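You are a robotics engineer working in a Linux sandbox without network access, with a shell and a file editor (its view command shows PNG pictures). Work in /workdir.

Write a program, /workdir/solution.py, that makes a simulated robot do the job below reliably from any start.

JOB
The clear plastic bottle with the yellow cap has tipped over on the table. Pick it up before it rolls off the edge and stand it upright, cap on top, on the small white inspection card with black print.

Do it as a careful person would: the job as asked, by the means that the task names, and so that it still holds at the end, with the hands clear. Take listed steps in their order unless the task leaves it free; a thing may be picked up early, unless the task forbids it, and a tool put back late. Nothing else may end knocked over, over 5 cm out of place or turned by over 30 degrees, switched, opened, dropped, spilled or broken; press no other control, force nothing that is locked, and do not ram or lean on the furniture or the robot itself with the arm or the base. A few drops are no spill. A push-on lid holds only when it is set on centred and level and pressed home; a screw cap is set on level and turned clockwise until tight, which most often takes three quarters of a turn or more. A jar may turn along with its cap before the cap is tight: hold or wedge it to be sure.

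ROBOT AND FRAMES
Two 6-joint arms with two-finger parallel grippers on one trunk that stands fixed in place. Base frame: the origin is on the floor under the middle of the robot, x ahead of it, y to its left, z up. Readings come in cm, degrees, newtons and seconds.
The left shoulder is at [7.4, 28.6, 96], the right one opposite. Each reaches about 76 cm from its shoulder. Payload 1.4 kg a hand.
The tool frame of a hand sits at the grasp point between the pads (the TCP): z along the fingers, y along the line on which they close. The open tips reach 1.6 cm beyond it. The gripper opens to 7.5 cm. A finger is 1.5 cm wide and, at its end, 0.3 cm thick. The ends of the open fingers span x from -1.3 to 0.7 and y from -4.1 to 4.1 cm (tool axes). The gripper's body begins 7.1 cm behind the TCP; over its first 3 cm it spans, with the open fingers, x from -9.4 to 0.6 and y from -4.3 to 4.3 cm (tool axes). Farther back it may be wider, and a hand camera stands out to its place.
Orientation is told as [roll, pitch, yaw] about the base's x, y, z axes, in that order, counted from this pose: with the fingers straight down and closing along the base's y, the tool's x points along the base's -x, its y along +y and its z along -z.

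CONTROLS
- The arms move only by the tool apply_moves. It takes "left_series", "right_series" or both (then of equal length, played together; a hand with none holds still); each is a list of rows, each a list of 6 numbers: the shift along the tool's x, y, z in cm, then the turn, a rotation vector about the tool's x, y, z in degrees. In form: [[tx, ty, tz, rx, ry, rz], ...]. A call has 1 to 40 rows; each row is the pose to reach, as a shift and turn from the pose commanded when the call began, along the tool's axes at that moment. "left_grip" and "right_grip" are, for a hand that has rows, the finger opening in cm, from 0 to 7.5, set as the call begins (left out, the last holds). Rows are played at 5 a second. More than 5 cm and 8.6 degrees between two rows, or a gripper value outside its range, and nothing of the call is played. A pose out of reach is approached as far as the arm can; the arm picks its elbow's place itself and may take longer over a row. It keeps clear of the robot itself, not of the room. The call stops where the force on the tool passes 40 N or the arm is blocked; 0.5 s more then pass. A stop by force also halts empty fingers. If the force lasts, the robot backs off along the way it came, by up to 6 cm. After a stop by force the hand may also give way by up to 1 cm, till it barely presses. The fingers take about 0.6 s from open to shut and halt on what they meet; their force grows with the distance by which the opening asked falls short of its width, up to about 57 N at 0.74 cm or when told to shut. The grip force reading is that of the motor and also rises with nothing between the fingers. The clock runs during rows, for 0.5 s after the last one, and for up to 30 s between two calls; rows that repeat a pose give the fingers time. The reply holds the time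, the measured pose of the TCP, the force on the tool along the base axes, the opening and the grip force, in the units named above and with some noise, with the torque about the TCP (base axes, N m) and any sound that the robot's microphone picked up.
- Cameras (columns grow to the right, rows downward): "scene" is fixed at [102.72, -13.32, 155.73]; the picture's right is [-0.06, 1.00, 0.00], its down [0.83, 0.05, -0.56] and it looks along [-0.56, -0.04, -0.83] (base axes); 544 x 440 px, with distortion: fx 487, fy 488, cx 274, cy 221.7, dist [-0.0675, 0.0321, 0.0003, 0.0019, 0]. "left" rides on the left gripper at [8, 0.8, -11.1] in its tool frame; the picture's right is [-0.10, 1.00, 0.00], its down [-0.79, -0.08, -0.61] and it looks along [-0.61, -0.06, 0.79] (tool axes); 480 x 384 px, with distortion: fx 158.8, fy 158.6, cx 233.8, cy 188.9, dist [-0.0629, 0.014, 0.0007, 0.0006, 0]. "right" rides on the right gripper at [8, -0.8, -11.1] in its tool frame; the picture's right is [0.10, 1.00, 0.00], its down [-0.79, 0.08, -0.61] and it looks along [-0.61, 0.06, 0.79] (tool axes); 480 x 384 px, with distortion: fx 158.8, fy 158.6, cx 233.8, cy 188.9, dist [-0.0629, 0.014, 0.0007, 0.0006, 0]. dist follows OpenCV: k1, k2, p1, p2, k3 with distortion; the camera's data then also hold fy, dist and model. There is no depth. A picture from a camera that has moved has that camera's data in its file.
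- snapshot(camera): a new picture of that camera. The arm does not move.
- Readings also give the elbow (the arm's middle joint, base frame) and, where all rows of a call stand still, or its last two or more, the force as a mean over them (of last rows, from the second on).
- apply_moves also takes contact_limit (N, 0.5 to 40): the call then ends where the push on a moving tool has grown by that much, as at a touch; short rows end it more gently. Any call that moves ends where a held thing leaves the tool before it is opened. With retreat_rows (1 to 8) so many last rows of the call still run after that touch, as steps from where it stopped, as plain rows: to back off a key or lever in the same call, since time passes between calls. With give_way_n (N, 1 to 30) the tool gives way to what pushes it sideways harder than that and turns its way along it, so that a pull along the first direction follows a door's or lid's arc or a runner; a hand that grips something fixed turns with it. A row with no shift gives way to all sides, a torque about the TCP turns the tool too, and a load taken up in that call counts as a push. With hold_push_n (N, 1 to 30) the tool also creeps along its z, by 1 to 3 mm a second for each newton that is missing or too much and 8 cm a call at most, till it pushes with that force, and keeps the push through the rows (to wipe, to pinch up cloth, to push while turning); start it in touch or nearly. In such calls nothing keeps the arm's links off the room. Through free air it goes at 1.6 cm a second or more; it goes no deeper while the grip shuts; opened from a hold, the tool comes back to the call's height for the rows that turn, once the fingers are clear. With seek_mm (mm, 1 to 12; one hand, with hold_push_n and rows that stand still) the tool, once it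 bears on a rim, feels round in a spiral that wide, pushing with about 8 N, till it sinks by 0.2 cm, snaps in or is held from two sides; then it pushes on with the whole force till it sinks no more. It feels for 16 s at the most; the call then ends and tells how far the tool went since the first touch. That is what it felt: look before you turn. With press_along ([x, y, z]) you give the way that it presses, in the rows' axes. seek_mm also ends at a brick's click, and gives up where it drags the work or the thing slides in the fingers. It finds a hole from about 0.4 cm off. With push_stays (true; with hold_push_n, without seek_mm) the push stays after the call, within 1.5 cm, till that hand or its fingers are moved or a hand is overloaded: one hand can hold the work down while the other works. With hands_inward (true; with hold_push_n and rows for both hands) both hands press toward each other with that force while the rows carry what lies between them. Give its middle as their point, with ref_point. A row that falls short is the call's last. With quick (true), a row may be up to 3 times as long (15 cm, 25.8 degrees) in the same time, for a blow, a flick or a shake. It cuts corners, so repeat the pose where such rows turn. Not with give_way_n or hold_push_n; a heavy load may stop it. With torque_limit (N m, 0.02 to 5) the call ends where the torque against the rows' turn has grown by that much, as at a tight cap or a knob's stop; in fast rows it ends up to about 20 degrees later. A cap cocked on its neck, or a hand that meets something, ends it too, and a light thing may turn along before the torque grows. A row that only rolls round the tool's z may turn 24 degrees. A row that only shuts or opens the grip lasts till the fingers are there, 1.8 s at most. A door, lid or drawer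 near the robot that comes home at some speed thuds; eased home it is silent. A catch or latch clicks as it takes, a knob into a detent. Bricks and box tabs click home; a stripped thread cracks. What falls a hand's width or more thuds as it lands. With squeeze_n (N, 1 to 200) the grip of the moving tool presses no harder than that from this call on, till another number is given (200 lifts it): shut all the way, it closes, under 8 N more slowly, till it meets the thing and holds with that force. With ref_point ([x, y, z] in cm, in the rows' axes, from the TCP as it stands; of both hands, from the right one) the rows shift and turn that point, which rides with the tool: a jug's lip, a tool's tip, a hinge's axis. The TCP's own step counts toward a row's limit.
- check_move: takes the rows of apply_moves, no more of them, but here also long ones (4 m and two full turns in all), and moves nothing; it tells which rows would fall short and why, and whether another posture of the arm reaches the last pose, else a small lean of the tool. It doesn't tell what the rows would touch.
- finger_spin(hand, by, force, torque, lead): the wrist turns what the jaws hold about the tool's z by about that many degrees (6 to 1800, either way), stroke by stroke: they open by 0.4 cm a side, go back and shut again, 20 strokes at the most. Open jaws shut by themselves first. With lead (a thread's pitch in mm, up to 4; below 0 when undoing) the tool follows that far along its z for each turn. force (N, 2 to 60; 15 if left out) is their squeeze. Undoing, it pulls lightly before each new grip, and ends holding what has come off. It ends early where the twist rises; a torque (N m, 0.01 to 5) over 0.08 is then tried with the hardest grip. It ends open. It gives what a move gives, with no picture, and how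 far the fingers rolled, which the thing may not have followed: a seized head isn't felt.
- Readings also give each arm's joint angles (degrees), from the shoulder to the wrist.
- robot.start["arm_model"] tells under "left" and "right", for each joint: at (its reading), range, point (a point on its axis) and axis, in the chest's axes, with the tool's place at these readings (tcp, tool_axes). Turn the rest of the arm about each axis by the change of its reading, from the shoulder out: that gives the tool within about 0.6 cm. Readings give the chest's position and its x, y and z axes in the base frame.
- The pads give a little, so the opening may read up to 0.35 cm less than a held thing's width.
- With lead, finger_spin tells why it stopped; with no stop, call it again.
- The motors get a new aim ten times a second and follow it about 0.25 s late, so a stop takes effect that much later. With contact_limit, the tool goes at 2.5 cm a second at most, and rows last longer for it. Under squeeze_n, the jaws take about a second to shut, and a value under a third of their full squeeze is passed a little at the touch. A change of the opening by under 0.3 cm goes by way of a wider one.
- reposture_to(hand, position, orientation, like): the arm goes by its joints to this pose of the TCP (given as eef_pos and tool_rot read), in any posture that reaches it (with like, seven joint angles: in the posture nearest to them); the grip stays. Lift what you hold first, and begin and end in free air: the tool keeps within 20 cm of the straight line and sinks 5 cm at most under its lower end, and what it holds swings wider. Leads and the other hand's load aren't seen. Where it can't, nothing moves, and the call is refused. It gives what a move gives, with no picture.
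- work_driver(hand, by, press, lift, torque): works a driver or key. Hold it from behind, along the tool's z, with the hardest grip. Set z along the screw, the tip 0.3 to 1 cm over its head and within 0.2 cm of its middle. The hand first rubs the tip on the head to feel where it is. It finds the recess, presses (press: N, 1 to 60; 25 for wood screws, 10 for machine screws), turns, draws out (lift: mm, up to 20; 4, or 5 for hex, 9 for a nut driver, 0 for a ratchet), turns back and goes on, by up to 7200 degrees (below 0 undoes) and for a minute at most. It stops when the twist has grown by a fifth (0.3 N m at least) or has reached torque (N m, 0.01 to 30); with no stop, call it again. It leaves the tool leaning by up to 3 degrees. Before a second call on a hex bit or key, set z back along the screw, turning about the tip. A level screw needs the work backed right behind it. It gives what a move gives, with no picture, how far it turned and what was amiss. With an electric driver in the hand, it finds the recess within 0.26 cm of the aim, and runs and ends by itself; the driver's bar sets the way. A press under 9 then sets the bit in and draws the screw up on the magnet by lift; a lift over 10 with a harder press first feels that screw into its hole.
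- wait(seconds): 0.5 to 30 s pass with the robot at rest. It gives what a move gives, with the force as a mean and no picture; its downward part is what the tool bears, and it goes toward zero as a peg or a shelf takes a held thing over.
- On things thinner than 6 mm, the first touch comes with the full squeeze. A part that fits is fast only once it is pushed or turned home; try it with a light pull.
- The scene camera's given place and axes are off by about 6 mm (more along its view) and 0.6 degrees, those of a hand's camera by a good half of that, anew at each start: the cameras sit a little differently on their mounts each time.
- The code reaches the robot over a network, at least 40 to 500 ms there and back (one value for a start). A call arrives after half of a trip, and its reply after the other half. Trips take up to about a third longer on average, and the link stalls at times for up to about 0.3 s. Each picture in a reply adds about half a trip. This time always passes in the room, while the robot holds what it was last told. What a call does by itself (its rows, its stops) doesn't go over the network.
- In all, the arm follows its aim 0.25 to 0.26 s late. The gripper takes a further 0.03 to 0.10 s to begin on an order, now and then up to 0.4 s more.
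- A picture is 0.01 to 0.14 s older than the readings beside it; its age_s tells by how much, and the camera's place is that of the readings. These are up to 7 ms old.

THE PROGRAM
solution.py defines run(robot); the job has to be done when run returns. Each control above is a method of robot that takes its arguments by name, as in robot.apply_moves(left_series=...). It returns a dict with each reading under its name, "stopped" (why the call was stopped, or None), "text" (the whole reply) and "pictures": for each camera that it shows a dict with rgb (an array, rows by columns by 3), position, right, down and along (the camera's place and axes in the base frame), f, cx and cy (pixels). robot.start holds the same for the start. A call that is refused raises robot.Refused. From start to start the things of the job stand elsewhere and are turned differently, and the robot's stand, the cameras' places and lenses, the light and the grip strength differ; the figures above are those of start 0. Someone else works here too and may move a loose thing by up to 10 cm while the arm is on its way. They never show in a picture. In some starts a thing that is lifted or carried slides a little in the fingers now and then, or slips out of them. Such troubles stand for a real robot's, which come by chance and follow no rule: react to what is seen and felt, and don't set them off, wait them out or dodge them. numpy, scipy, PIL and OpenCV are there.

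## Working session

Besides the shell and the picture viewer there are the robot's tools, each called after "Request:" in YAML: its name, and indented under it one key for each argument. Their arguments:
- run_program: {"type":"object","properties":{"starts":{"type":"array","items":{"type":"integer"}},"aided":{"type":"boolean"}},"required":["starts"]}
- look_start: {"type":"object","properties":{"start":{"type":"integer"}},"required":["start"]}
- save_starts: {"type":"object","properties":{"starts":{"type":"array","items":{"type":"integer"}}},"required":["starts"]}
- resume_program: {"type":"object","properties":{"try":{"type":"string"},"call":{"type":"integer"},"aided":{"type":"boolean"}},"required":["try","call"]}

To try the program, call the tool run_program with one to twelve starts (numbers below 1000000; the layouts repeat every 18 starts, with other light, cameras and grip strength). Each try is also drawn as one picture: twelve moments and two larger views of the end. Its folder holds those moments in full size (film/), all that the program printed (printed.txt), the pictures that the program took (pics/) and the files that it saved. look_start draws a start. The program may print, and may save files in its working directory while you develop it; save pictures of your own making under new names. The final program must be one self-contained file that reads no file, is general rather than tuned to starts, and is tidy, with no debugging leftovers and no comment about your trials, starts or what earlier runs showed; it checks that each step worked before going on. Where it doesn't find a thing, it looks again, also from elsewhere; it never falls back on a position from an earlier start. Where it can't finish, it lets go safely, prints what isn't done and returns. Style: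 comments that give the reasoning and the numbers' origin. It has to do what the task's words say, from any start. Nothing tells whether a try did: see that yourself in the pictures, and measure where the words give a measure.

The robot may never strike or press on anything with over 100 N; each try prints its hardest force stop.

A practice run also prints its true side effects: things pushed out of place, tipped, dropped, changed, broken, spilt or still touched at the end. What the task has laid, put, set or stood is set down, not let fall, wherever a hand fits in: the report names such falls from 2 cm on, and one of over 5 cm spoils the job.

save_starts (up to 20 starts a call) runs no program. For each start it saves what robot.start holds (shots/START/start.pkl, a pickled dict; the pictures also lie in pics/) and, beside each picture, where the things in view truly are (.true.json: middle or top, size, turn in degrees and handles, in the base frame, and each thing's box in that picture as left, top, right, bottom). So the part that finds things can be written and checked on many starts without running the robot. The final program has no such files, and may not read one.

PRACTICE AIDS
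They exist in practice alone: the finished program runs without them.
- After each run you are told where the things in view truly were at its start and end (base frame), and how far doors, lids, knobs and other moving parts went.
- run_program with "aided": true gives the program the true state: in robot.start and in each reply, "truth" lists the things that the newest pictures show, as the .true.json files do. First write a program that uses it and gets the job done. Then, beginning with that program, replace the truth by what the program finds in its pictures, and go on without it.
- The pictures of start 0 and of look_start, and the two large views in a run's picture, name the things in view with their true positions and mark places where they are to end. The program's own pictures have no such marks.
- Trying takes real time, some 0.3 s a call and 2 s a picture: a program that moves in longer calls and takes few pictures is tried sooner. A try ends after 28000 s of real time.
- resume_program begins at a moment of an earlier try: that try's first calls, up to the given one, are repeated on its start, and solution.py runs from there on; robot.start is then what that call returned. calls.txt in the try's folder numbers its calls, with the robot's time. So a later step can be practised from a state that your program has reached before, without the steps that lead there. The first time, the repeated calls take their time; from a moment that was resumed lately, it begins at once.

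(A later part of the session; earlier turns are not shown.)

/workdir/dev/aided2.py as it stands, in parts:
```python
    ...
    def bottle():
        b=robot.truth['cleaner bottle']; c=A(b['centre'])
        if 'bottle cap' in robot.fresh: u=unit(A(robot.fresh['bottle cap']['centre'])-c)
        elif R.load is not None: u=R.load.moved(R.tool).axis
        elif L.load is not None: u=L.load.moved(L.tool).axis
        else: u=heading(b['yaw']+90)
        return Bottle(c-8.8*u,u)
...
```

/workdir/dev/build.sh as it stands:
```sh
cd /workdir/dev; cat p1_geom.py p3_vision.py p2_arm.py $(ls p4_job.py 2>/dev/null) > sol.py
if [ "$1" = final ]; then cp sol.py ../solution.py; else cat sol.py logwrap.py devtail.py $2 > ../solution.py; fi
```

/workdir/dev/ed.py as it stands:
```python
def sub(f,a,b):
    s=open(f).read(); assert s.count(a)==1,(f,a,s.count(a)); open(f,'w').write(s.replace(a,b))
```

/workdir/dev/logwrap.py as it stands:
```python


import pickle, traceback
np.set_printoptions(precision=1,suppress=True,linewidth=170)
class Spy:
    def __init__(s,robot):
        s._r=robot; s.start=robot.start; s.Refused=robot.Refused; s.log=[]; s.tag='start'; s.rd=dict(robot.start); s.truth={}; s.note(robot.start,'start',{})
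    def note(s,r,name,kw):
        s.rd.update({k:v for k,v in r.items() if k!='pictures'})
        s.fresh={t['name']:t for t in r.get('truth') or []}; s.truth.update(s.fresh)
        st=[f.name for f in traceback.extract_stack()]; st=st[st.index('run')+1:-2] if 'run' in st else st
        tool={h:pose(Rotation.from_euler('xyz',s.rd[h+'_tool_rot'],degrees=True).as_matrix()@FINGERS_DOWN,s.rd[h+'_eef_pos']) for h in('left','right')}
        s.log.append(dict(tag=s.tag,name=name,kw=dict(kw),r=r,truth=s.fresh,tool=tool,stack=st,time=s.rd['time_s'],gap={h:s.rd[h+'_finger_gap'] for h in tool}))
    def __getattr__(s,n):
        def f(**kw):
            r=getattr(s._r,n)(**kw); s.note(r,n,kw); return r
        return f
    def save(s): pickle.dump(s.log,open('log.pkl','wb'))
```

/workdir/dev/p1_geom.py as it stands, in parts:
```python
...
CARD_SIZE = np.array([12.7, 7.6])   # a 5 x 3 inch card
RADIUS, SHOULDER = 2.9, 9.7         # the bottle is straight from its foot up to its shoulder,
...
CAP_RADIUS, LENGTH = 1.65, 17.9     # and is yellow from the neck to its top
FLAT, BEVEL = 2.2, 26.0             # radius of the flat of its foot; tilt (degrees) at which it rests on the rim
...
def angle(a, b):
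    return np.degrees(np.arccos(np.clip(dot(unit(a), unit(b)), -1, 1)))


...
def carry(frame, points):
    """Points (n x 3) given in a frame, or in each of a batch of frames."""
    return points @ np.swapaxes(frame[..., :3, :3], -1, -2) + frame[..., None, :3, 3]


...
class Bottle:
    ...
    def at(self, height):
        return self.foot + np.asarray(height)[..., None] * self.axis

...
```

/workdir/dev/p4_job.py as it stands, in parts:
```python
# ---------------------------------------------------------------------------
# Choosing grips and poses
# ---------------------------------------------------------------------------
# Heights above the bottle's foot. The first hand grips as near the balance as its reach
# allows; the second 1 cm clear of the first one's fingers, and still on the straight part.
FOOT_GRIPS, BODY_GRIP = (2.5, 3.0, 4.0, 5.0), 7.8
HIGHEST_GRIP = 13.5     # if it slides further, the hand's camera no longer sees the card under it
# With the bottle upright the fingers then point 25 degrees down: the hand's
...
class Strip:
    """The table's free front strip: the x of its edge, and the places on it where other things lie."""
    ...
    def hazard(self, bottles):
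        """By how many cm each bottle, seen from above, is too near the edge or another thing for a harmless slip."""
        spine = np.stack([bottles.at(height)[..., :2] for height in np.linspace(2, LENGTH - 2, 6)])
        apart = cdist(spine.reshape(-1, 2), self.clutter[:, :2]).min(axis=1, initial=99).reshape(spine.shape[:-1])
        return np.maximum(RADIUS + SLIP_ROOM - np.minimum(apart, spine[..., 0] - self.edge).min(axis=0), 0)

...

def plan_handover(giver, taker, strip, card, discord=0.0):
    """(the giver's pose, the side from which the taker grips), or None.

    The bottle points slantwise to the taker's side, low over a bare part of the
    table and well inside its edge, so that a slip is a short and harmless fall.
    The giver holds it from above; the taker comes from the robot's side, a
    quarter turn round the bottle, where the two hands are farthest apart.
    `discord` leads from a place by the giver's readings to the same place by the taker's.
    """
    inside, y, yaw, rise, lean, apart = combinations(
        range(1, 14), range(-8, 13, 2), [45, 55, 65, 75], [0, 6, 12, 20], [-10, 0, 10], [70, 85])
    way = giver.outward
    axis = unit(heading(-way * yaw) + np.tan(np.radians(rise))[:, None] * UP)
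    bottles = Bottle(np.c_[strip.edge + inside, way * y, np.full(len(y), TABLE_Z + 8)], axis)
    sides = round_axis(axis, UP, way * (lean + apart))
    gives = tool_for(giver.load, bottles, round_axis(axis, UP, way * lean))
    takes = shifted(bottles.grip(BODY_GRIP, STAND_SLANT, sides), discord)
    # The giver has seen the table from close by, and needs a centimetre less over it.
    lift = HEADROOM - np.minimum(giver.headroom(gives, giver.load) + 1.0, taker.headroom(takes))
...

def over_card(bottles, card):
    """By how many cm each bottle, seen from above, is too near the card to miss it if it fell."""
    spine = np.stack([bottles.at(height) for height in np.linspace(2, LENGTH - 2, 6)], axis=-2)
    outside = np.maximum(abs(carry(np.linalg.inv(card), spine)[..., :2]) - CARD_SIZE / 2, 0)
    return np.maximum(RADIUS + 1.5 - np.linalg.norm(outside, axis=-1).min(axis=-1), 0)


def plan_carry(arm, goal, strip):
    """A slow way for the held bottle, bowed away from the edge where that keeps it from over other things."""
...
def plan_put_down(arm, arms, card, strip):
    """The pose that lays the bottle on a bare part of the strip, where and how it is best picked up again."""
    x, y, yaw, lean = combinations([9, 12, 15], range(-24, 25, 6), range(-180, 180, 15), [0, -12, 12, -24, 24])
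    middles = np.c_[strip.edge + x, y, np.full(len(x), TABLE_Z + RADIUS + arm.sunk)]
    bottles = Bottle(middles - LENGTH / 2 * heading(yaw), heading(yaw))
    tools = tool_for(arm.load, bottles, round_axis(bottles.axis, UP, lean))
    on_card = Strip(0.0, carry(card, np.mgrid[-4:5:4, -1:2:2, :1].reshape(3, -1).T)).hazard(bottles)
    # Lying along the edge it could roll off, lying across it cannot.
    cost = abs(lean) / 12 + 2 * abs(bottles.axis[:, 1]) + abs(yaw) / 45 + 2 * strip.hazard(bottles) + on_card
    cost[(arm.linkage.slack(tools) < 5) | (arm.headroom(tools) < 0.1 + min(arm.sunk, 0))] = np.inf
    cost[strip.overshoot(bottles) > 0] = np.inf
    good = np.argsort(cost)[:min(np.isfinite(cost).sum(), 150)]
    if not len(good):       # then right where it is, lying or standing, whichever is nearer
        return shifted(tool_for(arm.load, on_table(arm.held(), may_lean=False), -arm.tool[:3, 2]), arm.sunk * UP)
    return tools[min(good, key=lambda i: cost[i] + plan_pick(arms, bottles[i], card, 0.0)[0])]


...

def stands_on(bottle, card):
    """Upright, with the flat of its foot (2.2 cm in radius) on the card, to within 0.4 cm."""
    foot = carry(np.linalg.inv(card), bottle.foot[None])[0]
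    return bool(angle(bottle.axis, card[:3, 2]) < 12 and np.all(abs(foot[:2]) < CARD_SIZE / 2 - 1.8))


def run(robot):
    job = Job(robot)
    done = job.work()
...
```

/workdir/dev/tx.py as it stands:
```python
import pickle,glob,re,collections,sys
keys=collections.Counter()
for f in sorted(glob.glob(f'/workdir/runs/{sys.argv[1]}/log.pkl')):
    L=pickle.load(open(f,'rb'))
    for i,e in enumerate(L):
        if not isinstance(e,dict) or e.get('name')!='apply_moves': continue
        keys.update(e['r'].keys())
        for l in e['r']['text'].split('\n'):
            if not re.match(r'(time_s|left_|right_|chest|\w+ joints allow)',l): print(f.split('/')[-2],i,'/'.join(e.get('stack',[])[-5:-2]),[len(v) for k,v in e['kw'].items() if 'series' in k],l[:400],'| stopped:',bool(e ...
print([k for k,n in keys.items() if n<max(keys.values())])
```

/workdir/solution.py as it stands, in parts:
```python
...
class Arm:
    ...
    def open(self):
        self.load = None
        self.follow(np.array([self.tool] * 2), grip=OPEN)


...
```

```bash
cd /workdir/dev && cp p3_vision.bak p3_vision.py && python - <<'E'
from ed import sub
sub('p4_job.py',"[45, 55, 65, 75], [0, 6, 12, 20], [-10, 0, 10], [70, 85])","[45, 55, 65, 72], [10, 15, 20], [-10, 0, 10], [70, 85])")
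E
sh build.sh && python ev10.py
```

```text
 0 edge 57 [ 3. 24. -8.] com [67.8  2.2 86.1] yaw -65 rise 10 side 85 pad   0 pen 6.2 card 16.4 in 8.8 room g 2.0 t 4.0 slack 37 25 spare 3.1 [ 16.  76.  56. -31.  57.  77.] 0.10
 1 edge 57 [ 5. 48. -4.] com [65.9  4.5 82.9] yaw -65 rise 20 side 71 pad  -0 pen 6.5 card 0.0 in 6.8 room g 2.0 t 3.0 slack 27 26 spare 3.3 [21. 70. 57. -9. 69. 68.] 0.09
 2 edge 58 [ 4. 24. -8.] com [69.3  3.9 86. ] yaw -72 rise 10 side 95 pad  10 pen 6.6 card 10.4 in 9.6 room g 2.1 t 3.0 slack 25 19 spare 2.4 [ 18.  83.  51. -44.  65.  79.] 0.10
 3 edge 53 [ 5. 51.  0.] com [64.2  3.  83. ] yaw -55 rise 20 side 76 pad  -9 pen 7.8 card 10.6 in 9.1 room g 2.0 t 3.0 slack 31 28 spare 3.5 [ 18.  71.  58. -13.  56.  62.] 0.10
 4 edge 58 [ 4. 24. -4.] com [69.4  5.9 86. ] yaw -72 rise 10 side 95 pad  10 pen 5.9 card 4.3 in 9.6 room g 2.1 t 3.0 slack 26 13 spare 1.7 [ 20.  85.  45. -41.  67.  79.] 0.11
 5 edge 50 [ 5. 39. -8.] com [64.9 -3.1 83.5] yaw -55 rise 15 side 76 pad -10 pen 7.8 card 7.9 in 12.1 room g 2.1 t 3.0 slack 30 32 spare 4.1 [ 11.  70.  61. -14.  48.  63.] 0.10
 6 edge 51 [ 5. 36. -8.] com [65.1 -1.2 84. ] yaw -55 rise 10 side 75 pad -10 pen 7.1 card 8.7 in 11.1 room g 3.2 t 3.0 slack 30 27 spare 3.4 [ 12.  73.  57. -15.  47.  70.] 0.10
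 7 edge 56 [ 5. 39. -8.] com [69.1  4.2 84.9] yaw -72 rise 20 side 95 pad   9 pen 6.8 card 6.1 in 11.6 room g 2.1 t 3.0 slack 21 22 spare 2.7 [ 19.  79.  53. -38.  66.  68.] 0.10
 8 edge 57 [ 5. 36. -4.] com [69.1  4.2 85.5] yaw -72 rise 20 side 95 pad   9 pen 6.1 card 16.0 in 10.6 room g 2.0 t 3.6 slack 24 23 spare 2.8 [ 19.  79.  54. -38.  66.  68.] 0.11
 9 edge 60 [ 5. 39.  0.] com [68.3  4.2 84.9] yaw -72 rise 20 side 95 pad   9 pen 7.3 card 6.4 in 6.6 room g 2.1 t 3.0 slack 27 28 spare 3.5 [ 19.  77.  58. -41.  66.  68.] 0.10
10 edge 57 [ 5. 45.  0.] com [66.9 -3.5 83.5] yaw -65 rise 20 side 81 pad   9 pen 8.4 card 4.9 in 7.8 room g 2.2 t 3.0 slack 25 42 spare 5.3 [ 12.  68.  67. -25.  57.  64.] 0.10
11 edge 56 [ 5. 51.  0.] com [63.6  6.2 82.9] yaw -72 rise 20 side 71 pad   0 pen 10.5 card 1.7 in 6.6 room g 2.0 t 3.0 slack 26 44 spare 6.0 [ 25.  64.  71. -18.  79.  74.] 0.11
12 edge 56 [ 4. 33. -4.] com [67.9  5.9 84.5] yaw -72 rise 10 side 80 pad  10 pen 6.8 card 6.7 in 10.6 room g 2.8 t 3.0 slack 28 25 spare 3.1 [ 21.  76.  56. -27.  70.  80.] 0.11
13 edge 58 [ 4. 33. -8.] com [69.6  2.2 86.5] yaw -72 rise 20 side 95 pad   9 pen 6.2 card 12.9 in 10.6 room g 2.0 t 4.6 slack 24 25 spare 3.1 [ 17.  76.  56. -38.  64.  68.] 0.10
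14 edge 55 [ 5. 48.  0.] com [67.3  6.2 83.5] yaw -72 rise 20 side 81 pad   9 pen 6.7 card 2.8 in 10.6 room g 2.6 t 3.0 slack 26 28 spare 3.5 [ 23.  73.  58. -23.  74.  71.] 0.11
15 edge 57 [ 4. 36. -4.] com [68.6  4.  84.4] yaw -72 rise 15 side 80 pad  10 pen 5.6 card 3.1 in 10.6 room g 2.0 t 3.4 slack 24 25 spare 3.2 [ 20.  74.  56. -24.  70.  75.] 0.11
16 edge 52 [ 5. 51.  0.] com [62.8 -8.3 83. ] yaw -45 rise 20 side 76 pad  -9 pen 24.5 card 7.2 in 7.3 room g 2.0 t 3.0 slack 26 30 spare 3.8 [ 6. 69. 60. -1. 37. 45.] 0.11
17 edge 56 [ 5. 45.  0.] com [64.8 -3.  83.3] yaw -55 rise 20 side 76 pad  -9 pen 7.5 card 0.0 in 6.1 room g 2.0 t 3.3 slack 28 35 spare 4.4 [ 12.  68.  63. -13.  50.  58.] 0.11
[84.4  8.   7.   9.2] [82.9  5.6  0.   6.1] [86.5 24.5 16.4 12.1]
[-148.  -88.    2.  -88.    2. -118.] [173. 118. 175.  88. 178. 118.]
```

```bash
cd /workdir/dev && python - <<'E'
from ed import sub
sub('p4_job.py',"""    on_card = Strip(0.0, carry(card, np.mgrid[-4:5:4, -1:2:2, :1].reshape(3, -1).T)).hazard(bottles)
""","")
sub('p4_job.py',"""    cost = abs(lean) / 12 + 2 * abs(bottles.axis[:, 1]) + abs(yaw) / 45 + 2 * strip.hazard(bottles) + on_card
""","""    cost = (abs(lean) / 12 + 2 * abs(bottles.axis[:, 1]) + abs(yaw) / 45
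            + 2 * strip.hazard(bottles) + over_card(bottles, card))
""")
oc='''def over_card(bottles, card):
    """By how many cm each bottle, seen from above, is too near the card to miss it if it fell."""
    spine = np.stack([bottles.at(height) for height in np.linspace(2, LENGTH - 2, 6)], axis=-2)
    outside = np.maximum(abs(carry(np.linalg.inv(card), spine)[..., :2]) - CARD_SIZE / 2, 0)
    return np.maximum(RADIUS + 1.5 - np.linalg.norm(outside, axis=-1).min(axis=-1), 0)


'''
sub('p4_job.py',oc,'')
sub('p4_job.py','def plan_handover(',oc+'def plan_handover(')
so='''def stands_on(bottle, card):
    """Upright, with the flat of its foot (2.2 cm in radius) on the card, to within 0.4 cm."""
    foot = carry(np.linalg.inv(card), bottle.foot[None])[0]
    return bool(angle(bottle.axis, card[:3, 2]) < 12 and np.all(abs(foot[:2]) < CARD_SIZE / 2 - 1.8))


'''
sub('p4_job.py',so,'')
s=open('p1_geom.py').read().rstrip('\n')+'''


def stands_on(bottle, card):
    """Upright, with the flat of its foot on the card, to within the 0.4 cm that a picture may err by."""
    foot = carry(np.linalg.inv(card), bottle.foot[None])[0]
    return bool(angle(bottle.axis, card[:3, 2]) < BEVEL / 2 and np.all(abs(foot[:2]) < CARD_SIZE / 2 - FLAT + 0.4))
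'''
s='''"""Stand the tipped-over bottle upright on the inspection card.

1. The fixed camera finds the bottle, the card and the table's edge by their outlines.
2. A hand grips the bottle near its foot, guided by its own camera.
3. A bottle that points away from the robot cannot be stood up from that grip,
   because the hand would end under the table top. So the other hand takes it
   over, from the side of the cap.
4. That hand sees bottle and card in one picture, lowers the bottle until the
   table bears it, lets go, draws back and looks whether it stands.

The arms' readings are off by centimetres, so every close approach goes by the
camera of the hand that makes it. Each step checks its result; after a setback
(a slip, a thing that was moved) the next step is chosen from what is seen and felt.
Lengths are in cm and angles in degrees, in the base frame unless told otherwise.
"""
'''+s
open('p1_geom.py','w').write(s)
sub('p4_job.py',"""# Choosing grips and poses
# ---------------------------------------------------------------------------
""","""# Choosing grips and poses
# ---------------------------------------------------------------------------
# Each planner tries a grid of poses, strikes out those that are out of reach or too near
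# the table, and takes the cheapest. One unit of cost is about a centimetre of margin lost.

""")
E
sh build.sh final; awk 'length>120' ../solution.py; python -m pyflakes ../solution.py; python - <<'E'
import re,ast
s=open('/workdir/solution.py').read(); t=ast.parse(s)
names=[n.name for n in ast.walk(t) if isinstance(n,(ast.FunctionDef,ast.ClassDef))]+re.findall(r'\b[A-Z][A-Z_]{2,}\b',s)+re.findall(r'self\.(\w+)',s)
print([n for n in set(names) if len(re.findall(r'\b'+n+r'\b',s))<2]); print(len(s.split('\n')))
E
grep -n -i -E "truth|open\(|pickle|trial|start [0-9]" ../solution.py; sh build.sh
```

```text
['INTER_LINEAR', '__getitem__', 'BORDER_REPLICATE']
1262
739:    def open(self):
1079:                    arm.open()
1139:        giver.open()
1188:        arm.open()
python3.13: No module named pyflakes
```

Request:
run_program:
  starts: [132,133,134,135,136,137,138,139,141,144,146,148]
  aided: true

```text
start 132: the program ran to its end; ended at 77 s after 41 calls; force stops 0; side effects: none; picture: runs/023_start132/film.png
truly, at the start (base frame, cm): cleaner bottle middle [67.7, -6.4, 78.8], turned -90.0 degrees; inspection card middle [61.1, -20.5, 76.1], turned 174.0 degrees; pen middle [56.5, -5.7, 76.4], turned -90.0 degrees
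truly, at the end (base frame, cm): cleaner bottle middle [61.1, -20.3, 85.0], turned -142.0 degrees; inspection card middle [61.1, -20.5, 76.1], turned 174.0 degrees; bottle cap middle [61.1, -20.3, 93.2], turned -142.0 degrees; pen middle [56.5, -5.7, 76.4], turned -90.0 degrees
The bottle stands on the card.

start 133: the program ran to its end; ended at 69 s after 42 calls; force stops 0; side effects: none; picture: runs/023_start133/film.png
truly, at the start (base frame, cm): cleaner bottle middle [72.8, 3.9, 78.8], turned -90.0 degrees; inspection card middle [73.0, -16.4, 76.1], turned 148.0 degrees; pen middle [61.5, 4.6, 76.4], turned -90.0 degrees
truly, at the end (base frame, cm): cleaner bottle middle [73.4, -16.3, 85.0], turned -143.0 degrees; inspection card middle [72.9, -16.4, 76.1], turned 148.0 degrees; bottle cap middle [73.4, -16.3, 93.2], turned -143.0 degrees
The bottle stands on the card.

start 134: the program ran to its end; ended at 84 s after 43 calls; force stops 0; side effects: none; picture: runs/023_start134/film.png
truly, at the start (base frame, cm): cleaner bottle middle [72.8, 6.7, 78.8], turned -90.0 degrees; inspection card middle [64.0, -24.5, 76.1], turned -160.0 degrees; pen middle [61.5, 7.4, 76.4], turned -90.0 degrees
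truly, at the end (base frame, cm): cleaner bottle middle [64.5, -24.3, 85.0], turned -150.0 degrees; inspection card middle [63.8, -24.5, 76.1], turned -160.0 degrees; bottle cap middle [64.5, -24.3, 93.2], turned -150.0 degrees; pen middle [61.5, 7.4, 76.4], turned -90.0 degrees
The bottle stands on the card.

start 135: the program ran to its end; ended at 68 s after 42 calls; force stops 0; side effects: none; picture: runs/023_start135/film.png
truly, at the start (base frame, cm): cleaner bottle middle [77.8, 21.9, 78.8], turned -90.0 degrees; inspection card middle [73.7, -14.0, 76.1], turned -161.0 degrees
truly, at the end (base frame, cm): cleaner bottle middle [74.2, -13.7, 85.0], turned -146.0 degrees; inspection card middle [73.8, -14.0, 76.1], turned -161.0 degrees; pen middle [66.5, 22.6, 76.4], turned -90.0 degrees; bottle cap middle [74.2, -13.7, 93.2], turned -146.0 degrees
The bottle stands on the card.

start 136: the program ran to its end; ended at 67 s after 42 calls; force stops 0; side effects: none; picture: runs/023_start136/film.png
truly, at the start (base frame, cm): cleaner bottle middle [72.7, 13.1, 78.8], turned -90.0 degrees; inspection card middle [63.2, -19.4, 76.1], turned 165.0 degrees
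truly, at the end (base frame, cm): cleaner bottle middle [63.2, -19.5, 85.0], turned -149.0 degrees; inspection card middle [62.9, -19.5, 76.1], turned 165.0 degrees; bottle cap middle [63.2, -19.5, 93.2], turned -149.0 degrees; pen middle [61.5, 13.8, 76.4], turned -90.0 degrees
The bottle stands on the card.

start 137: the program ran to its end; ended at 80 s after 42 calls; force stops 0; side effects: none; picture: runs/023_start137/film.png
truly, at the start (base frame, cm): cleaner bottle middle [72.8, 26.7, 78.8], turned -89.0 degrees; inspection card middle [74.5, -5.3, 76.1], turned -13.0 degrees
truly, at the end (base frame, cm): cleaner bottle middle [74.6, -5.4, 85.0], turned -122.0 degrees; inspection card middle [74.3, -5.4, 76.1], turned -13.0 degrees; pen middle [61.5, 27.4, 76.4], turned -90.0 degrees
The bottle stands on the card.

start 138: the program ran to its end; ended at 67 s after 42 calls; force stops 0; side effects: none; picture: runs/023_start138/film.png
truly, at the start (base frame, cm): cleaner bottle middle [72.7, -0.9, 78.9], turned -89.0 degrees; inspection card middle [72.9, -14.1, 76.1], turned -164.0 degrees; pen middle [61.5, -0.1, 76.4], turned -90.0 degrees
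truly, at the end (base frame, cm): cleaner bottle middle [73.2, -14.0, 85.0], turned -125.0 degrees; inspection card middle [72.9, -14.1, 76.1], turned -164.0 degrees; bottle cap middle [73.2, -14.0, 93.2], turned -125.0 degrees
The bottle stands on the card.

start 139: the program ran to its end; ended at 139 s after 75 calls; force stops 0; side effects: none; picture: runs/023_start139/film.png
truly, at the start (base frame, cm): cleaner bottle middle [72.8, 0.9, 78.8], turned -90.0 degrees; inspection card middle [74.8, -23.4, 76.1], turned -178.0 degrees; pen middle [61.5, 1.6, 76.4], turned -90.0 degrees
truly, at the end (base frame, cm): cleaner bottle middle [74.6, -23.4, 85.0], turned -156.0 degrees; inspection card middle [74.7, -23.4, 76.1], turned -178.0 degrees; bottle cap middle [74.6, -23.4, 93.2], turned -156.0 degrees
Setback: the right hand did not get where it was sent.
Setback: the bottle has slid in the right hand.
The bottle stands on the card.

start 141: the program ran to its end; ended at 72 s after 43 calls; force stops 0; side effects: none; picture: runs/023_start141/film.png
truly, at the start (base frame, cm): cleaner bottle middle [72.8, 3.3, 78.8], turned -89.0 degrees; inspection card middle [69.6, -14.5, 76.1], turned -70.0 degrees; pen middle [61.5, 4.0, 76.4], turned -90.0 degrees
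truly, at the end (base frame, cm): cleaner bottle middle [69.7, -14.5, 85.0], turned -120.0 degrees; inspection card middle [69.5, -14.5, 76.1], turned -70.0 degrees; bottle cap middle [69.7, -14.5, 93.2], turned -120.0 degrees
The bottle stands on the card.

start 144: the program ran to its end; ended at 84 s after 44 calls; force stops 0; side effects: none; picture: runs/023_start144/film.png
truly, at the start (base frame, cm): cleaner bottle middle [72.8, -6.0, 78.8], turned -90.0 degrees; inspection card middle [63.9, -28.1, 76.1], turned 117.0 degrees; pen middle [61.5, -5.3, 76.4], turned -90.0 degrees
truly, at the end (base frame, cm): cleaner bottle middle [64.3, -28.0, 85.0], turned -149.0 degrees; inspection card middle [63.6, -28.1, 76.1], turned 117.0 degrees; bottle cap middle [64.3, -28.0, 93.2], turned -149.0 degrees; pen middle [61.5, -5.3, 76.4], turned -90.0 degrees
The bottle stands on the card.

start 146: the program ran to its end; ended at 124 s after 74 calls; force stops 0; side effects: none; picture: runs/023_start146/film.png
truly, at the start (base frame, cm): cleaner bottle middle [72.8, -1.4, 78.8], turned -90.0 degrees; inspection card middle [73.9, -17.5, 76.1], turned -165.0 degrees; pen middle [61.5, -0.7, 76.4], turned -90.0 degrees
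truly, at the end (base frame, cm): cleaner bottle middle [74.6, -17.3, 85.0], turned -68.0 degrees; inspection card middle [74.2, -17.4, 76.1], turned -165.0 degrees; bottle cap middle [74.6, -17.3, 93.2], turned -68.0 degrees
Setback: the bottle slipped out of the left hand.
Setback: the bottle slipped out of the left hand.
Setback: the bottle has slid in the right hand.
The bottle stands on the card.

start 148: the program ran to its end; ended at 67 s after 40 calls; force stops 0; side effects: none; picture: runs/023_start148/film.png
truly, at the start (base frame, cm): cleaner bottle middle [72.8, 0.9, 78.8], turned -90.0 degrees; inspection card middle [71.7, -10.3, 76.1], turned 20.0 degrees; pen middle [61.5, 1.6, 76.4], turned -90.0 degrees
truly, at the end (base frame, cm): cleaner bottle middle [72.1, -10.1, 85.0], turned -122.0 degrees; inspection card middle [72.0, -10.2, 76.1], turned 20.0 degrees; bottle cap middle [72.1, -10.1, 93.2], turned -122.0 degrees
The bottle stands on the card.
```

```bash
cd /workdir/dev && python dr.py '023*' && python ho.py '023*' && python ho2.py '023*' && python tx.py '023*' | cut -c1-260; python tl.py 023_start139; python ft.py 023_start139 8 60 | cut -c1-150
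```

```text
023_start146    7 l natural [73.1 -1.8 83.2] yaw    1 rise   1 slant  24 padtilt   -5 v_n  -0.2 roll   0.6 along  -0.9
023_start146   22 l natural [73.7  0.4 87.4] yaw  -34 rise   8 slant  24 padtilt    2 v_n   1.8 roll  -3.6 along  -1.4
023_start132  |m|m      gyaw  -64 [68.1 -2.6 87.4] tilt 77 push [ 0.   0.1 -0.1] shut [ 0.   0.1 -0.1] rel [-0.2 -0.1 -1. ] in tool [-1.  -0.5 -1.4] gap 5.6 [ 14.  73.   0.  59. -31.  55.  77.] [-8.6 -2.1  2. ]
023_start133  |m|m      gyaw  -65 [70.5 -1.2 86.8] tilt 70 push [ 0.   0.  -0.1] shut [0.  0.1 0. ] rel [-0.2  0.  -1.1] in tool [-1.1 -0.7 -0.6] gap 5.68 [ 16.  76.   0.  56. -37.  63.  67.] [-13.1  -4.2   3.8]
023_start134  |m|m      gyaw  -55 [68.  -8.9 84.5] tilt 75 push [0. 0. 0.] shut [0.  0.  0.1] rel [ 0.   0.  -0.1] in tool [-1.5 -1.6 -1. ] gap 5.6 [  7.  74.   0.  56. -23.  39.  64.] [-10.   -1.3   2.7]
023_start135  |m|m      gyaw  -65 [70.3  2.1 85.6] tilt 71 push [ 0.  -0.1  0. ] shut [ 0.   0.1 -0.1] rel [-0.2 -0.1 -1.1] in tool [-1.2 -0.7 -1. ] gap 5.54 [ 19.  83.   0.  44. -32.  63.  71.] [-11.2  -4.2   3.7]
023_start136  |m|m      gyaw  -55 [68.2 -5.3 84.2] tilt 71 push [0. 0. 0.] shut [-0.1  0.   0. ] rel [ 0.   0.  -0.1] in tool [-0.9  1.  -1.3] gap 5.68 [ 10.  82.   0.  46. -19.  43.  64.] [-13.4  -2.7   5.3]
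023_start137  |m|m      gyaw  -54 [68.4  0.5 83.3] tilt 72 push [ 0.4  0.6 -0.1] shut [0. 0. 0.] rel [-0.2  0.  -1.1] in tool [-1.  -0.8 -0.8] gap 5.54 [ 18.  80.   0.  44. -13.  60.  67.] [-15.1  -5.6   5.2]
023_start138  |m|m      gyaw  -66 [69.8  2.  85.4] tilt 79 push [0.3 0.5 0. ] shut [0. 0. 0.] rel [-0.1 -0.1 -0.4] in tool [-0.8 -0.3 -1. ] gap 5.49 [ 19.  81.   0.  42. -19.  66.  80.] [-16.2  -5.    4.1]
023_start139  |m|m      gyaw  -65 [70.9  0.  86.3] tilt 72 push [0.2 0.2 0. ] shut [ 0.1  0.1 -0.1] rel [-0.1  0.1 -0.6] in tool [-1.2 -0.1 -1.4] gap 5.56 [ 17.  85.   0.  38. -28.  62.  67.] [-12.1  -5.    3.6]
023_start141  |m|m      gyaw  -64 [69.2  4.  84.2] tilt 74 push [0. 0. 0.] shut [ 0.   0.1 -0.1] rel [-0.1 -0.1 -0.3] in tool [-0.7  0.8 -1.4] gap 5.55 [ 21.  84.   0.  40. -18.  69.  77.] [-11.3  -5.7   4.3]
023_start144  |m|m      gyaw  -67 [70.7 -2.3 86.4] tilt 81 push [0. 0. 0.] shut [0. 0. 0.] rel [ 0.   0.  -0.6] in tool [-1.3 -0.9 -0.4] gap 5.61 [ 15.  80.   0.  55. -45.  60.  79.] [-12.5  -3.8   5.6]
023_start146  |mmm|mm   gyaw  -64 [69.4  1.6 83.8] tilt 79 push [ 0.4  0.6 -0.1] shut [0. 0. 0.] rel [-0.2  0.  -0.5] in tool [-0.9 -0.4 -1.3] gap 5.5 [ 20.  82.   0.  43. -19.  68.  76.] [14.2  4.3 -4.7]
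023_start148  |m|m      gyaw  -50 [ 65.8 -15.2  86. ] tilt 78 push [ 0.  -0.1  0. ] shut [0. 0. 0.] rel [ 0.   0.  -0.1] in tool [-0.9 -0.1 -1.2] gap 5.56 [  0.  67.   0.  69. -23.  36.  65.] [-2.8 -0.5  2.3]
023_start132  shares 0.84 0.58 down  -1   0 rise 10 cam z 88.6 grip 8.1 push 0.1
023_start133  shares 0.72 0.67 down -10 -13 rise 21 cam z 84.4 grip 8.1 push 0.1
023_start134  shares 0.91 0.84 down  -1  -3 rise 15 cam z 85.8 grip 8.0 push 0.0
023_start135  shares 0.92 0.85 down  -5 -10 rise 17 cam z 84.1 grip 7.9 push 0.1
023_start136  shares 0.77 0.68 down   7  -1 rise 17 cam z 84.2 grip 7.8 push 0.0
023_start137  shares 0.73 0.72 down   7   3 rise 18 cam z 86.3 grip 7.7 push 0.7
023_start138  shares 0.75 0.79 down   7   3 rise  9 cam z 87.3 grip 7.9 push 0.6
023_start139  shares 0.77 0.70 down  -9 -12 rise 20 cam z 83.9 grip 8.5 push 0.3
023_start141  shares 0.83 0.73 down  12   4 rise 12 cam z 85.6 grip 8.5 push 0.0
023_start144  shares 0.76 0.78 down  -8 -10 rise 10 cam z 84.6 grip 7.6 push 0.0
023_start146  shares 0.72 0.76 down   9   4 rise 14 cam z 86.6 grip 8.3 push 0.7
023_start148  shares 0.93 0.89 down   4   3 rise 11 cam z 87.8 grip 8.1 push 0.0
023_start146 7 attempt/step/pick [5] stopped in row 5 (left hand): the held thing left the tool; the commanded pose is now the measured one | stopped: True
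023_start146 22 attempt/step/hand_over [6] stopped in row 6 (left hand): the held thing left the tool; the commanded pose is now the measured one | stopped: True
["left joints allow a turn about the tool's z of", 'left_mean force', 'right_mean force', "right joints allow a turn about the tool's z of", 'stopped in row 5 (left hand)', 'stopped in row 6 (left hand)']
0  start []  
1 step/pick/send_free/travel/fly l 6.2 20 [59.1  1.  90.5] gap 7.45 ([72.8, 0.9, 78.8], -90.0, 91) [ 2.4  0.7 17.9]   
2 step/pick/look snapshot ['left']  
3 step/pick/move/fly l 8.1 5 [62.8 -0.1 85.2] gap 7.45 ([72.8, 0.9, 78.8], -90.0, 91) [-0.   1.9 11.7]   
4 step/pick/look snapshot ['left']  
5 step/pick/move/fly l 10.6 7 [67.6 -0.  80.7] gap 7.45 ([72.8, 0.9, 78.8], -90.0, 91) [-1.3  1.2  5.4]   
6 step/pick/shut l 12.2 4 [67.6 -0.1 80.8] gap 5.66 ([72.8, 0.7, 78.8], -89.0, 91) [-1.2  1.1  5.4]   
7 step/pick l 13.8 5 [67.6  0.1 83.5] gap 5.66 ([72.7, 0.8, 81.2], -89.0, 91) [-0.9  1.1  5.5]   
8 step/hand_over l 15.8 6 [68.   1.5 84. ] gap 5.64 ([73.0, 1.1, 81.8], -100.0, 89) [-0.7  0.9  5.4]   
9 step/hand_over l 17.6 6 [68.9  3.4 84.8] gap 5.64 ([73.5, 1.7, 82.9], -115.0, 86) [-0.5  0.8  5.2]   
10 step/hand_over l 19.5 6 [69.5  5.5 86.3] gap 5.64 ([73.3, 2.5, 85.0], -131.0, 82) [-0.7  0.6  4.9]   
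11 step/hand_over l 21.3 6 [68.9  7.3 86.2] gap 5.64 ([71.6, 3.4, 85.3], -146.0, 80) [-0.9  0.3  4.7]   
12 step/hand_over l 23.1 6 [68.1  8.3 85. ] gap 5.64 ([70.0, 4.1, 84.0], -154.0, 80) [-0.9  0.2  4.6]   
13 step/hand_over/travel/fly r 27.0 16 [62.3 -1.7 88.8] gap 7.53 ([70.0, 4.1, 84.0], -154.0, 80) [-0.7 -2.5 10.4]   
14 step/hand_over/look snapshot ['right']  
15 step/hand_over l 29.7 6 [69.4  8.4 87. ] gap 5.66 ([71.2, 4.1, 86.2], -154.0, 80) [-1.1  0.1  4.6]   
16 step/hand_over l 31.6 6 [70.4  2.8 87.2] gap 5.66 ([72.7, -0.6, 86.3], -146.0, 79) [-0.6  0.4  4.2]   
17 step/hand_over l 33.4 6 [70.3 -2.  87.4] gap 5.57 ([73.5, -4.5, 86.1], -137.0, 79) [-0.1  1.   4.1]   
18 step/hand_over l 35.2 6 [70.2 -2.6 87.2] gap 5.57 ([74.4, -4.4, 85.8], -129.0, 79) [-0.2  1.7  4.5]   
19 step/hand_over l 37.1 6 [69.2 -1.8 87.3] gap 5.57 ([74.1, -2.7, 85.8], -121.0, 79) [-0.3  2.4  4.7]   
20 step/hand_over l 38.9 6 [67.7 -0.8 87.4] gap 5.57 ([73.0, -1.3, 86.1], -116.0, 77) [-0.5  2.5  4.8]   
21 step/hand_over/travel/fly r 44.0 22 [ 60.8 -11.9  89.3] gap 7.5 ([66.2, -11.4, 85.6], -131.0, 78) [-4.8 -3.6  2.8]   
22 step/hand_over/travel/move/fly r 46.2 8 [ 60.8 -11.9  90.4] gap 7.5 ([66.2, -11.4, 85.6], -131.0, 78) [-4.5 -4.7  3.3]   
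23 step/hand_over/travel/move/fly r 50.0 16 [ 60.8 -11.8  89.8] gap 7.5 ([66.1, -11.4, 85.6], -131.0, 78) [-4.5 -4.1  2.9]   
24 step/hand_over/travel/move/fly r 54.0 16 [ 60.5 -11.9  88.9] gap 7.5 ([65.9, -11.5, 85.4], -132.0, 78) [-4.8 -3.4  2.6]   
25 clear_away r 55.6 5 [ 58.4 -18.1  91.8] gap 7.5 ([65.9, -11.5, 85.4], -132.0, 78) [-5.8 -3.6  9.7]   
26 clear_away/park/travel/fly r 60.1 19 [ 33.7 -29.9 100. ] gap 7.5 ([65.9, -11.5, 85.4], -132.0, 78) [-27.3  18.4  22.4]   
27 step/hand_over l 62.0 6 [64.2 -9.  88.5] gap 5.57 ([68.2, -11.8, 87.4], -132.0, 77) [-0.6  1.2  4.8]   
28 step/hand_over l 63.9 6 [66.9 -8.1 87.5] gap 5.57 ([70.7, -11.0, 86.5], -133.0, 77) [-0.6  1.   4.7]   
29 step/hand_over l 65.8 6 [69.2 -6.  87.6] gap 5.57 ([72.4, -8.9, 86.6], -136.0, 76) [-0.4  0.8  4.3]   
30 step/hand_over l 67.4 5 [70.2 -0.9 87.6] gap 5.57 ([72.8, -4.5, 86.8], -145.0, 74) [-0.4  0.4  4.4]   
31 step/hand_over l 69.0 5 [70.   3.9 87.6] gap 5.57 ([71.9, -0.1, 87.1], -152.0, 72) [-0.6  0.2  4.4]   
32 step/hand_over l 70.7 5 [68.7  3.8 86.7] gap 5.57 ([70.9, 0.1, 86.3], -152.0, 72) [-0.5  0.6  4.3]   
33 step/hand_over/travel/fly r 75.1 19 [62.9 -5.5 86.8] gap 7.5 ([70.9, 0.0, 86.3], -152.0, 72) [-1.5 -0.3  9.6]   
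34 step/hand_over/look snapshot ['right']  
35 step/hand_over/move/fly r 77.5 4 [67.5 -1.9 86.3] gap 7.5 ([70.9, 0.0, 86.3], -152.0, 72) [-1.1 -0.   3.7]   
36 step/hand_over/look snapshot ['right']  
37 step/hand_over/move/fly r 80.0 7 [71.2  2.  85.9] gap 7.5 ([71.1, 0.2, 86.3], -152.0, 72) [-1.2 -0.1 -1.4]   
38 step/hand_over/shut r 81.6 4 [71.4  2.1 86.2] gap 5.56 ([71.2, 0.3, 86.2], -151.0, 72) [-1.  -0.6 -1.4]   
39 step/hand_over/open l 82.7 2 [69.   3.9 86.8] gap 7.47 ([71.1, 0.4, 85.6], -151.0, 72) [0.3 0.4 4.2]   
40 step/hand_over/clear_away l 84.3 5 [66.  10.1 88.5] gap 7.47 ([71.1, 0.4, 85.6], -151.0, 72) [ 0.3  0.5 11.3]   
41 step/hand_over/clear_away/park/travel/fly l 88.5 18 [ 33.7  30.  100.3] gap 7.47 ([71.0, 0.4, 85.5], -151.0, 72) [-32.1 -29.6  24.2]   
42 step/stand r 90.4 6 [71.4  1.5 87.1] gap 5.53 ([71.0, 0.1, 87.0], -151.0, 67) [-0.6 -0.6 -1.2]   
43 step/stand r 92.2 6 [71.4 -0.7 88. ] gap 5.53 ([70.9, -2.0, 88.1], -150.0, 59) [-0.5 -0.5 -1.2]   
44 step/stand r 94.3 6 [70.7 -4.9 89.3] gap 5.53 ([70.1, -6.0, 89.6], -151.0, 41) [-0.4 -0.5 -1.1]   
45 step/stand r 96.1 6 [69.6 -9.3 90.1] gap 5.53 ([69.0, -10.1, 90.7], -153.0, 24) [-0.4 -0.4 -1. ]   
46 step/stand r 98.0 6 [ 67.9 -13.4  89.9] gap 5.5 ([67.1, -14.0, 90.3], -155.0, 8) [-0.  -0.5 -0.9]   
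47 step/stand r 99.8 6 [ 66.  -15.1  90.1] gap 5.48 ([64.9, -15.5, 90.1], -156.0, 2) [ 0.5 -0.3 -1.1]   
48 step/stand/aim_at_card/look snapshot ['right']  
49 step/stand/move/fly r 102.2 5 [ 68.2 -17.   89.5] gap 5.48 ([67.1, -17.1, 89.6], -156.0, 1) [ 0.3 -0.  -1.1]   
50 step/stand/move/fly r 103.8 5 [ 71.2 -19.4  88.8] gap 5.48 ([70.0, -19.6, 88.9], -156.0, 1) [ 0.4 -0.1 -1.1]   
51 step/stand/move/fly r 105.5 5 [ 73.8 -21.6  87.8] gap 5.48 ([72.6, -21.7, 87.9], -156.0, 1) [ 0.4 -0.  -1.1]   
52 step/stand/move/fly r 106.9 4 [ 75.5 -23.1  87.4] gap 5.42 ([74.0, -23.3, 87.5], -156.0, 1) [ 0.5 -0.  -1.5]   
53 step/look snapshot ['right']  
54 step/stand r 109.3 5 [ 75.6 -23.2  90.5] gap 5.42 ([74.0, -23.5, 90.3], -156.0, 1) [ 0.8 -0.1 -1.4]   
55 step/stand r 110.9 5 [ 74.  -25.2  90.1] gap 5.42 ([72.4, -25.4, 90.0], -156.0, 2) [ 0.7  0.  -1.4]   
56 step/stand r 112.5 5 [ 72.5 -27.4  90.2] gap 5.42 ([70.9, -27.6, 90.1], -156.0, 1) [ 0.7 -0.  -1.4]   
57 step/stand r 114.2 5 [ 70.9 -29.6  90.2] gap 5.42 ([69.3, -29.8, 90.1], -156.0, 0) [ 0.7 -0.  -1.5]   
58 step/stand r 115.8 5 [ 68.8 -32.7  90.7] gap 5.42 ([67.2, -32.8, 90.6], -156.0, 1) [ 0.7  0.1 -1.5]   
59 step/stand/aim_at_card/look snapshot ['right']  
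60 step/stand/move/fly r 118.0 5 [ 70.7 -30.4  89.7] gap 5.42 ([69.1, -30.9, 89.8], -156.0, 1) [ 0.5 -0.3 -1.6]   
61 step/stand/move/fly r 119.6 5 [ 72.9 -27.7  88.6] gap 5.42 ([71.4, -28.1, 88.7], -156.0, 1) [ 0.5 -0.3 -1.5]   
62 step/stand/move/fly r 121.3 5 [ 75.4 -24.9  87.6] gap 5.42 ([73.9, -25.4, 87.6], -156.0, 1) [ 0.6 -0.4 -1.4]   
63 step/stand/move/fly r 122.7 4 [ 76.2 -23.9  87. ] gap 5.42 ([74.6, -24.5, 87.0], -156.0, 1) [ 0.6 -0.4 -1.5]   
64 step/stand/aim_at_card/look snapshot ['right']  
65 step/stand/touch_down r 124.8 4 [ 76.  -23.5  85.9] gap 5.42 ([74.5, -24.1, 85.8], -156.0, 1) [ 0.7 -0.4 -1.4]   
66 step/stand/touch_down r 126.1 3 [ 76.  -23.2  85.1] gap 5.42 ([74.5, -23.8, 85.0], -156.0, 1) [ 0.6 -0.4 -1.4]   
67 step/stand/touch_down r 127.3 3 [ 76.4 -22.9  85.1] gap 5.42 ([74.9, -23.5, 85.1], -156.0, 2) [ 0.6 -0.4 -1.4]   
68 step/stand/touch_down r 128.1 1 [ 76.1 -23.   85.2] gap 5.42 ([74.6, -23.5, 85.1], -156.0, 1) [ 0.6 -0.4 -1.4]   
69 step/stand/let_go/open r 130.1 2 [ 76.  -23.   85.1] gap 7.47 ([74.6, -23.4, 85.0], -156.0, 0) [ 0.7 -0.3 -1.3]   
70 step/stand/let_go/look snapshot ['right']  
71 step/stand/let_go r 133.5 12 [ 65.  -24.   89.5] gap 7.47 ([74.6, -23.4, 85.0], -156.0, 0) [ 0.8 -0.3 10.6]   
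72 step/stand/look snapshot ['right']  
73 step/stand/clear_away r 135.7 5 [ 58.6 -24.5  92.2] gap 7.47 ([74.6, -23.4, 85.0], -156.0, 0) [ 1.1 -0.4 17.6]   
74 step/stand/clear_away/park/travel/fly r 138.6 11 [ 33.6 -30.1 100.3] gap 7.47 ([74.6, -23.4, 85.0], -156.0, 0) [-35.4   6.6  25.7]   
75 step/stand/still_stands/look snapshot ['scene']  
14 right see_load/fit_bottle 0.57 [66.47 12.16 82.64] [ 0.31 -0.92  0.22] from [66.78 12.17 84.12] mount [ 0.1 -0.2  0.2]
14 right see_load/fit_bottle 0.77 [67.94 13.56 81.76] [ 0.35 -0.92  0.19] from [66.78 12.17 84.12] mount [ 0.1 -0.2  0.2]
14 right see_load/fit_bottle 0.77 [67.99 13.59 81.74] [ 0.35 -0.92  0.2 ] from [66.78 12.17 84.12] mount [ 0.1 -0.2  0.2]
14 right see_load/fit_bottle 0.69 [67.06 12.76 82.33] [ 0.33 -0.92  0.2 ] from [66.31 13.57 83.87] mount [ 0.1 -0.2  0.2]
14 right see_load/fit_bottle 0.55 [66.41 13.8  82.29] [ 0.31 -0.93  0.19] from [65.83 14.97 83.63] mount [ 0.1 -0.2  0.2]
34 right see_load/fit_bottle 0.77 [68.51  8.71 83.26] [ 0.33 -0.88  0.33] from [67.67  8.1  82.52] mount [ 0.1 -0.2  0.2]
34 right see_load/fit_bottle 0.75 [68.46  8.69 83.28] [ 0.33 -0.88  0.33] from [67.67  8.1  82.52] mount [ 0.1 -0.2  0.2]
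34 right see_load/fit_bottle 0.77 [68.46  8.68 83.27] [ 0.33 -0.88  0.33] from [67.67  8.1  82.52] mount [ 0.1 -0.2  0.2]
34 right see_load/fit_bottle 0.7 [69.04  9.11 83.15] [ 0.3  -0.89  0.34] from [67.22  9.44 82.01] mount [ 0.1 -0.2  0.2]
34 right see_load/fit_bottle 0.42 [66.2   8.94 81.14] [ 0.25 -0.87  0.43] from [66.77 10.77 81.51] mount [ 0.1 -0.2  0.2]
36 right hand_over/fit_bottle 0.7 [68.52  8.99 83.28] [ 0.34 -0.88  0.34] from [68.51  8.71 83.26] mount [ 0.1 -0.2  0.2]
48 right see_load/fit_bottle 0.91 [ 64.8  -15.26  81.57] [0.03 0.01 1.  ] from [ 65.8  -15.07  82.06] mount [ 0.1 -0.2  0.2]
48 right see_load/fit_bottle 0.91 [ 64.8  -15.26  81.57] [0.03 0.01 1.  ] from [ 65.8  -15.07  82.06] mount [ 0.1 -0.2  0.2]
48 right see_load/fit_bottle 0.91 [ 64.8  -15.26  81.57] [0.03 0.01 1.  ] from [ 65.8  -15.07  82.06] mount [ 0.1 -0.2  0.2]
48 right see_load/fit_bottle 0.89 [ 64.8  -15.26  81.56] [0.03 0.01 1.  ] from [ 65.79 -15.07  80.56] mount [ 0.1 -0.2  0.2]
48 right see_load/fit_bottle 0.89 [ 64.81 -15.27  81.56] [0.03 0.01 1.  ] from [ 65.79 -15.07  79.06] mount [ 0.1 -0.2  0.2]
48 right stand/aim_at_card 1.0 [ 74.78 -23.57  77.18] [-0.01  0.03  1.  ] from [ 74.66 -23.24  76.2 ] mount [ 0.1 -0.2  0.2]
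53 right see_load/fit_bottle 0.89 [ 73.88 -23.6   78.93] [0.04 0.04 1.  ] from [ 74.65 -23.55  78.88] mount [ 0.1 -0.2  0.2]
53 right see_load/fit_bottle 0.91 [ 73.87 -23.6   78.93] [0.04 0.04 1.  ] from [ 74.65 -23.55  78.88] mount [ 0.1 -0.2  0.2]
53 right see_load/fit_bottle 0.91 [ 73.86 -23.6   78.93] [0.04 0.04 1.  ] from [ 74.65 -23.55  78.88] mount [ 0.1 -0.2  0.2]
53 right see_load/fit_bottle 0.89 [ 73.88 -23.59  78.92] [0.04 0.03 1.  ] from [ 74.66 -23.61  77.39] mount [ 0.1 -0.2  0.2]
53 right see_load/fit_bottle 0.89 [ 73.91 -23.59  78.91] [0.03 0.03 1.  ] from [ 74.67 -23.66  75.89] mount [ 0.1 -0.2  0.2]
59 right see_load/fit_bottle 0.91 [ 67.5  -33.15  82.05] [-0.01  0.04  1.  ] from [ 67.47 -33.18  82.14] mount [ 0.1 -0.2  0.2]
59 right see_load/fit_bottle 0.91 [ 67.51 -33.15  82.05] [-0.01  0.03  1.  ] from [ 67.47 -33.18  82.14] mount [ 0.1 -0.2  0.2]
59 right see_load/fit_bottle 0.91 [ 67.5  -33.15  82.05] [-0.01  0.04  1.  ] from [ 67.47 -33.18  82.14] mount [ 0.1 -0.2  0.2]
59 right see_load/fit_bottle 0.91 [ 67.52 -33.15  82.04] [-0.01  0.03  1.  ] from [ 67.47 -33.23  80.65] mount [ 0.1 -0.2  0.2]
59 right see_load/fit_bottle 0.91 [ 67.53 -33.15  82.04] [-0.01  0.03  1.  ] from [ 67.48 -33.29  79.15] mount [ 0.1 -0.2  0.2]
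59 right stand/aim_at_card 1.0 [ 74.9  -24.25  76.57] [-0.01  0.04  1.  ] from [ 74.78 -23.57  77.18] mount [ 0.1 -0.2  0.2]
```

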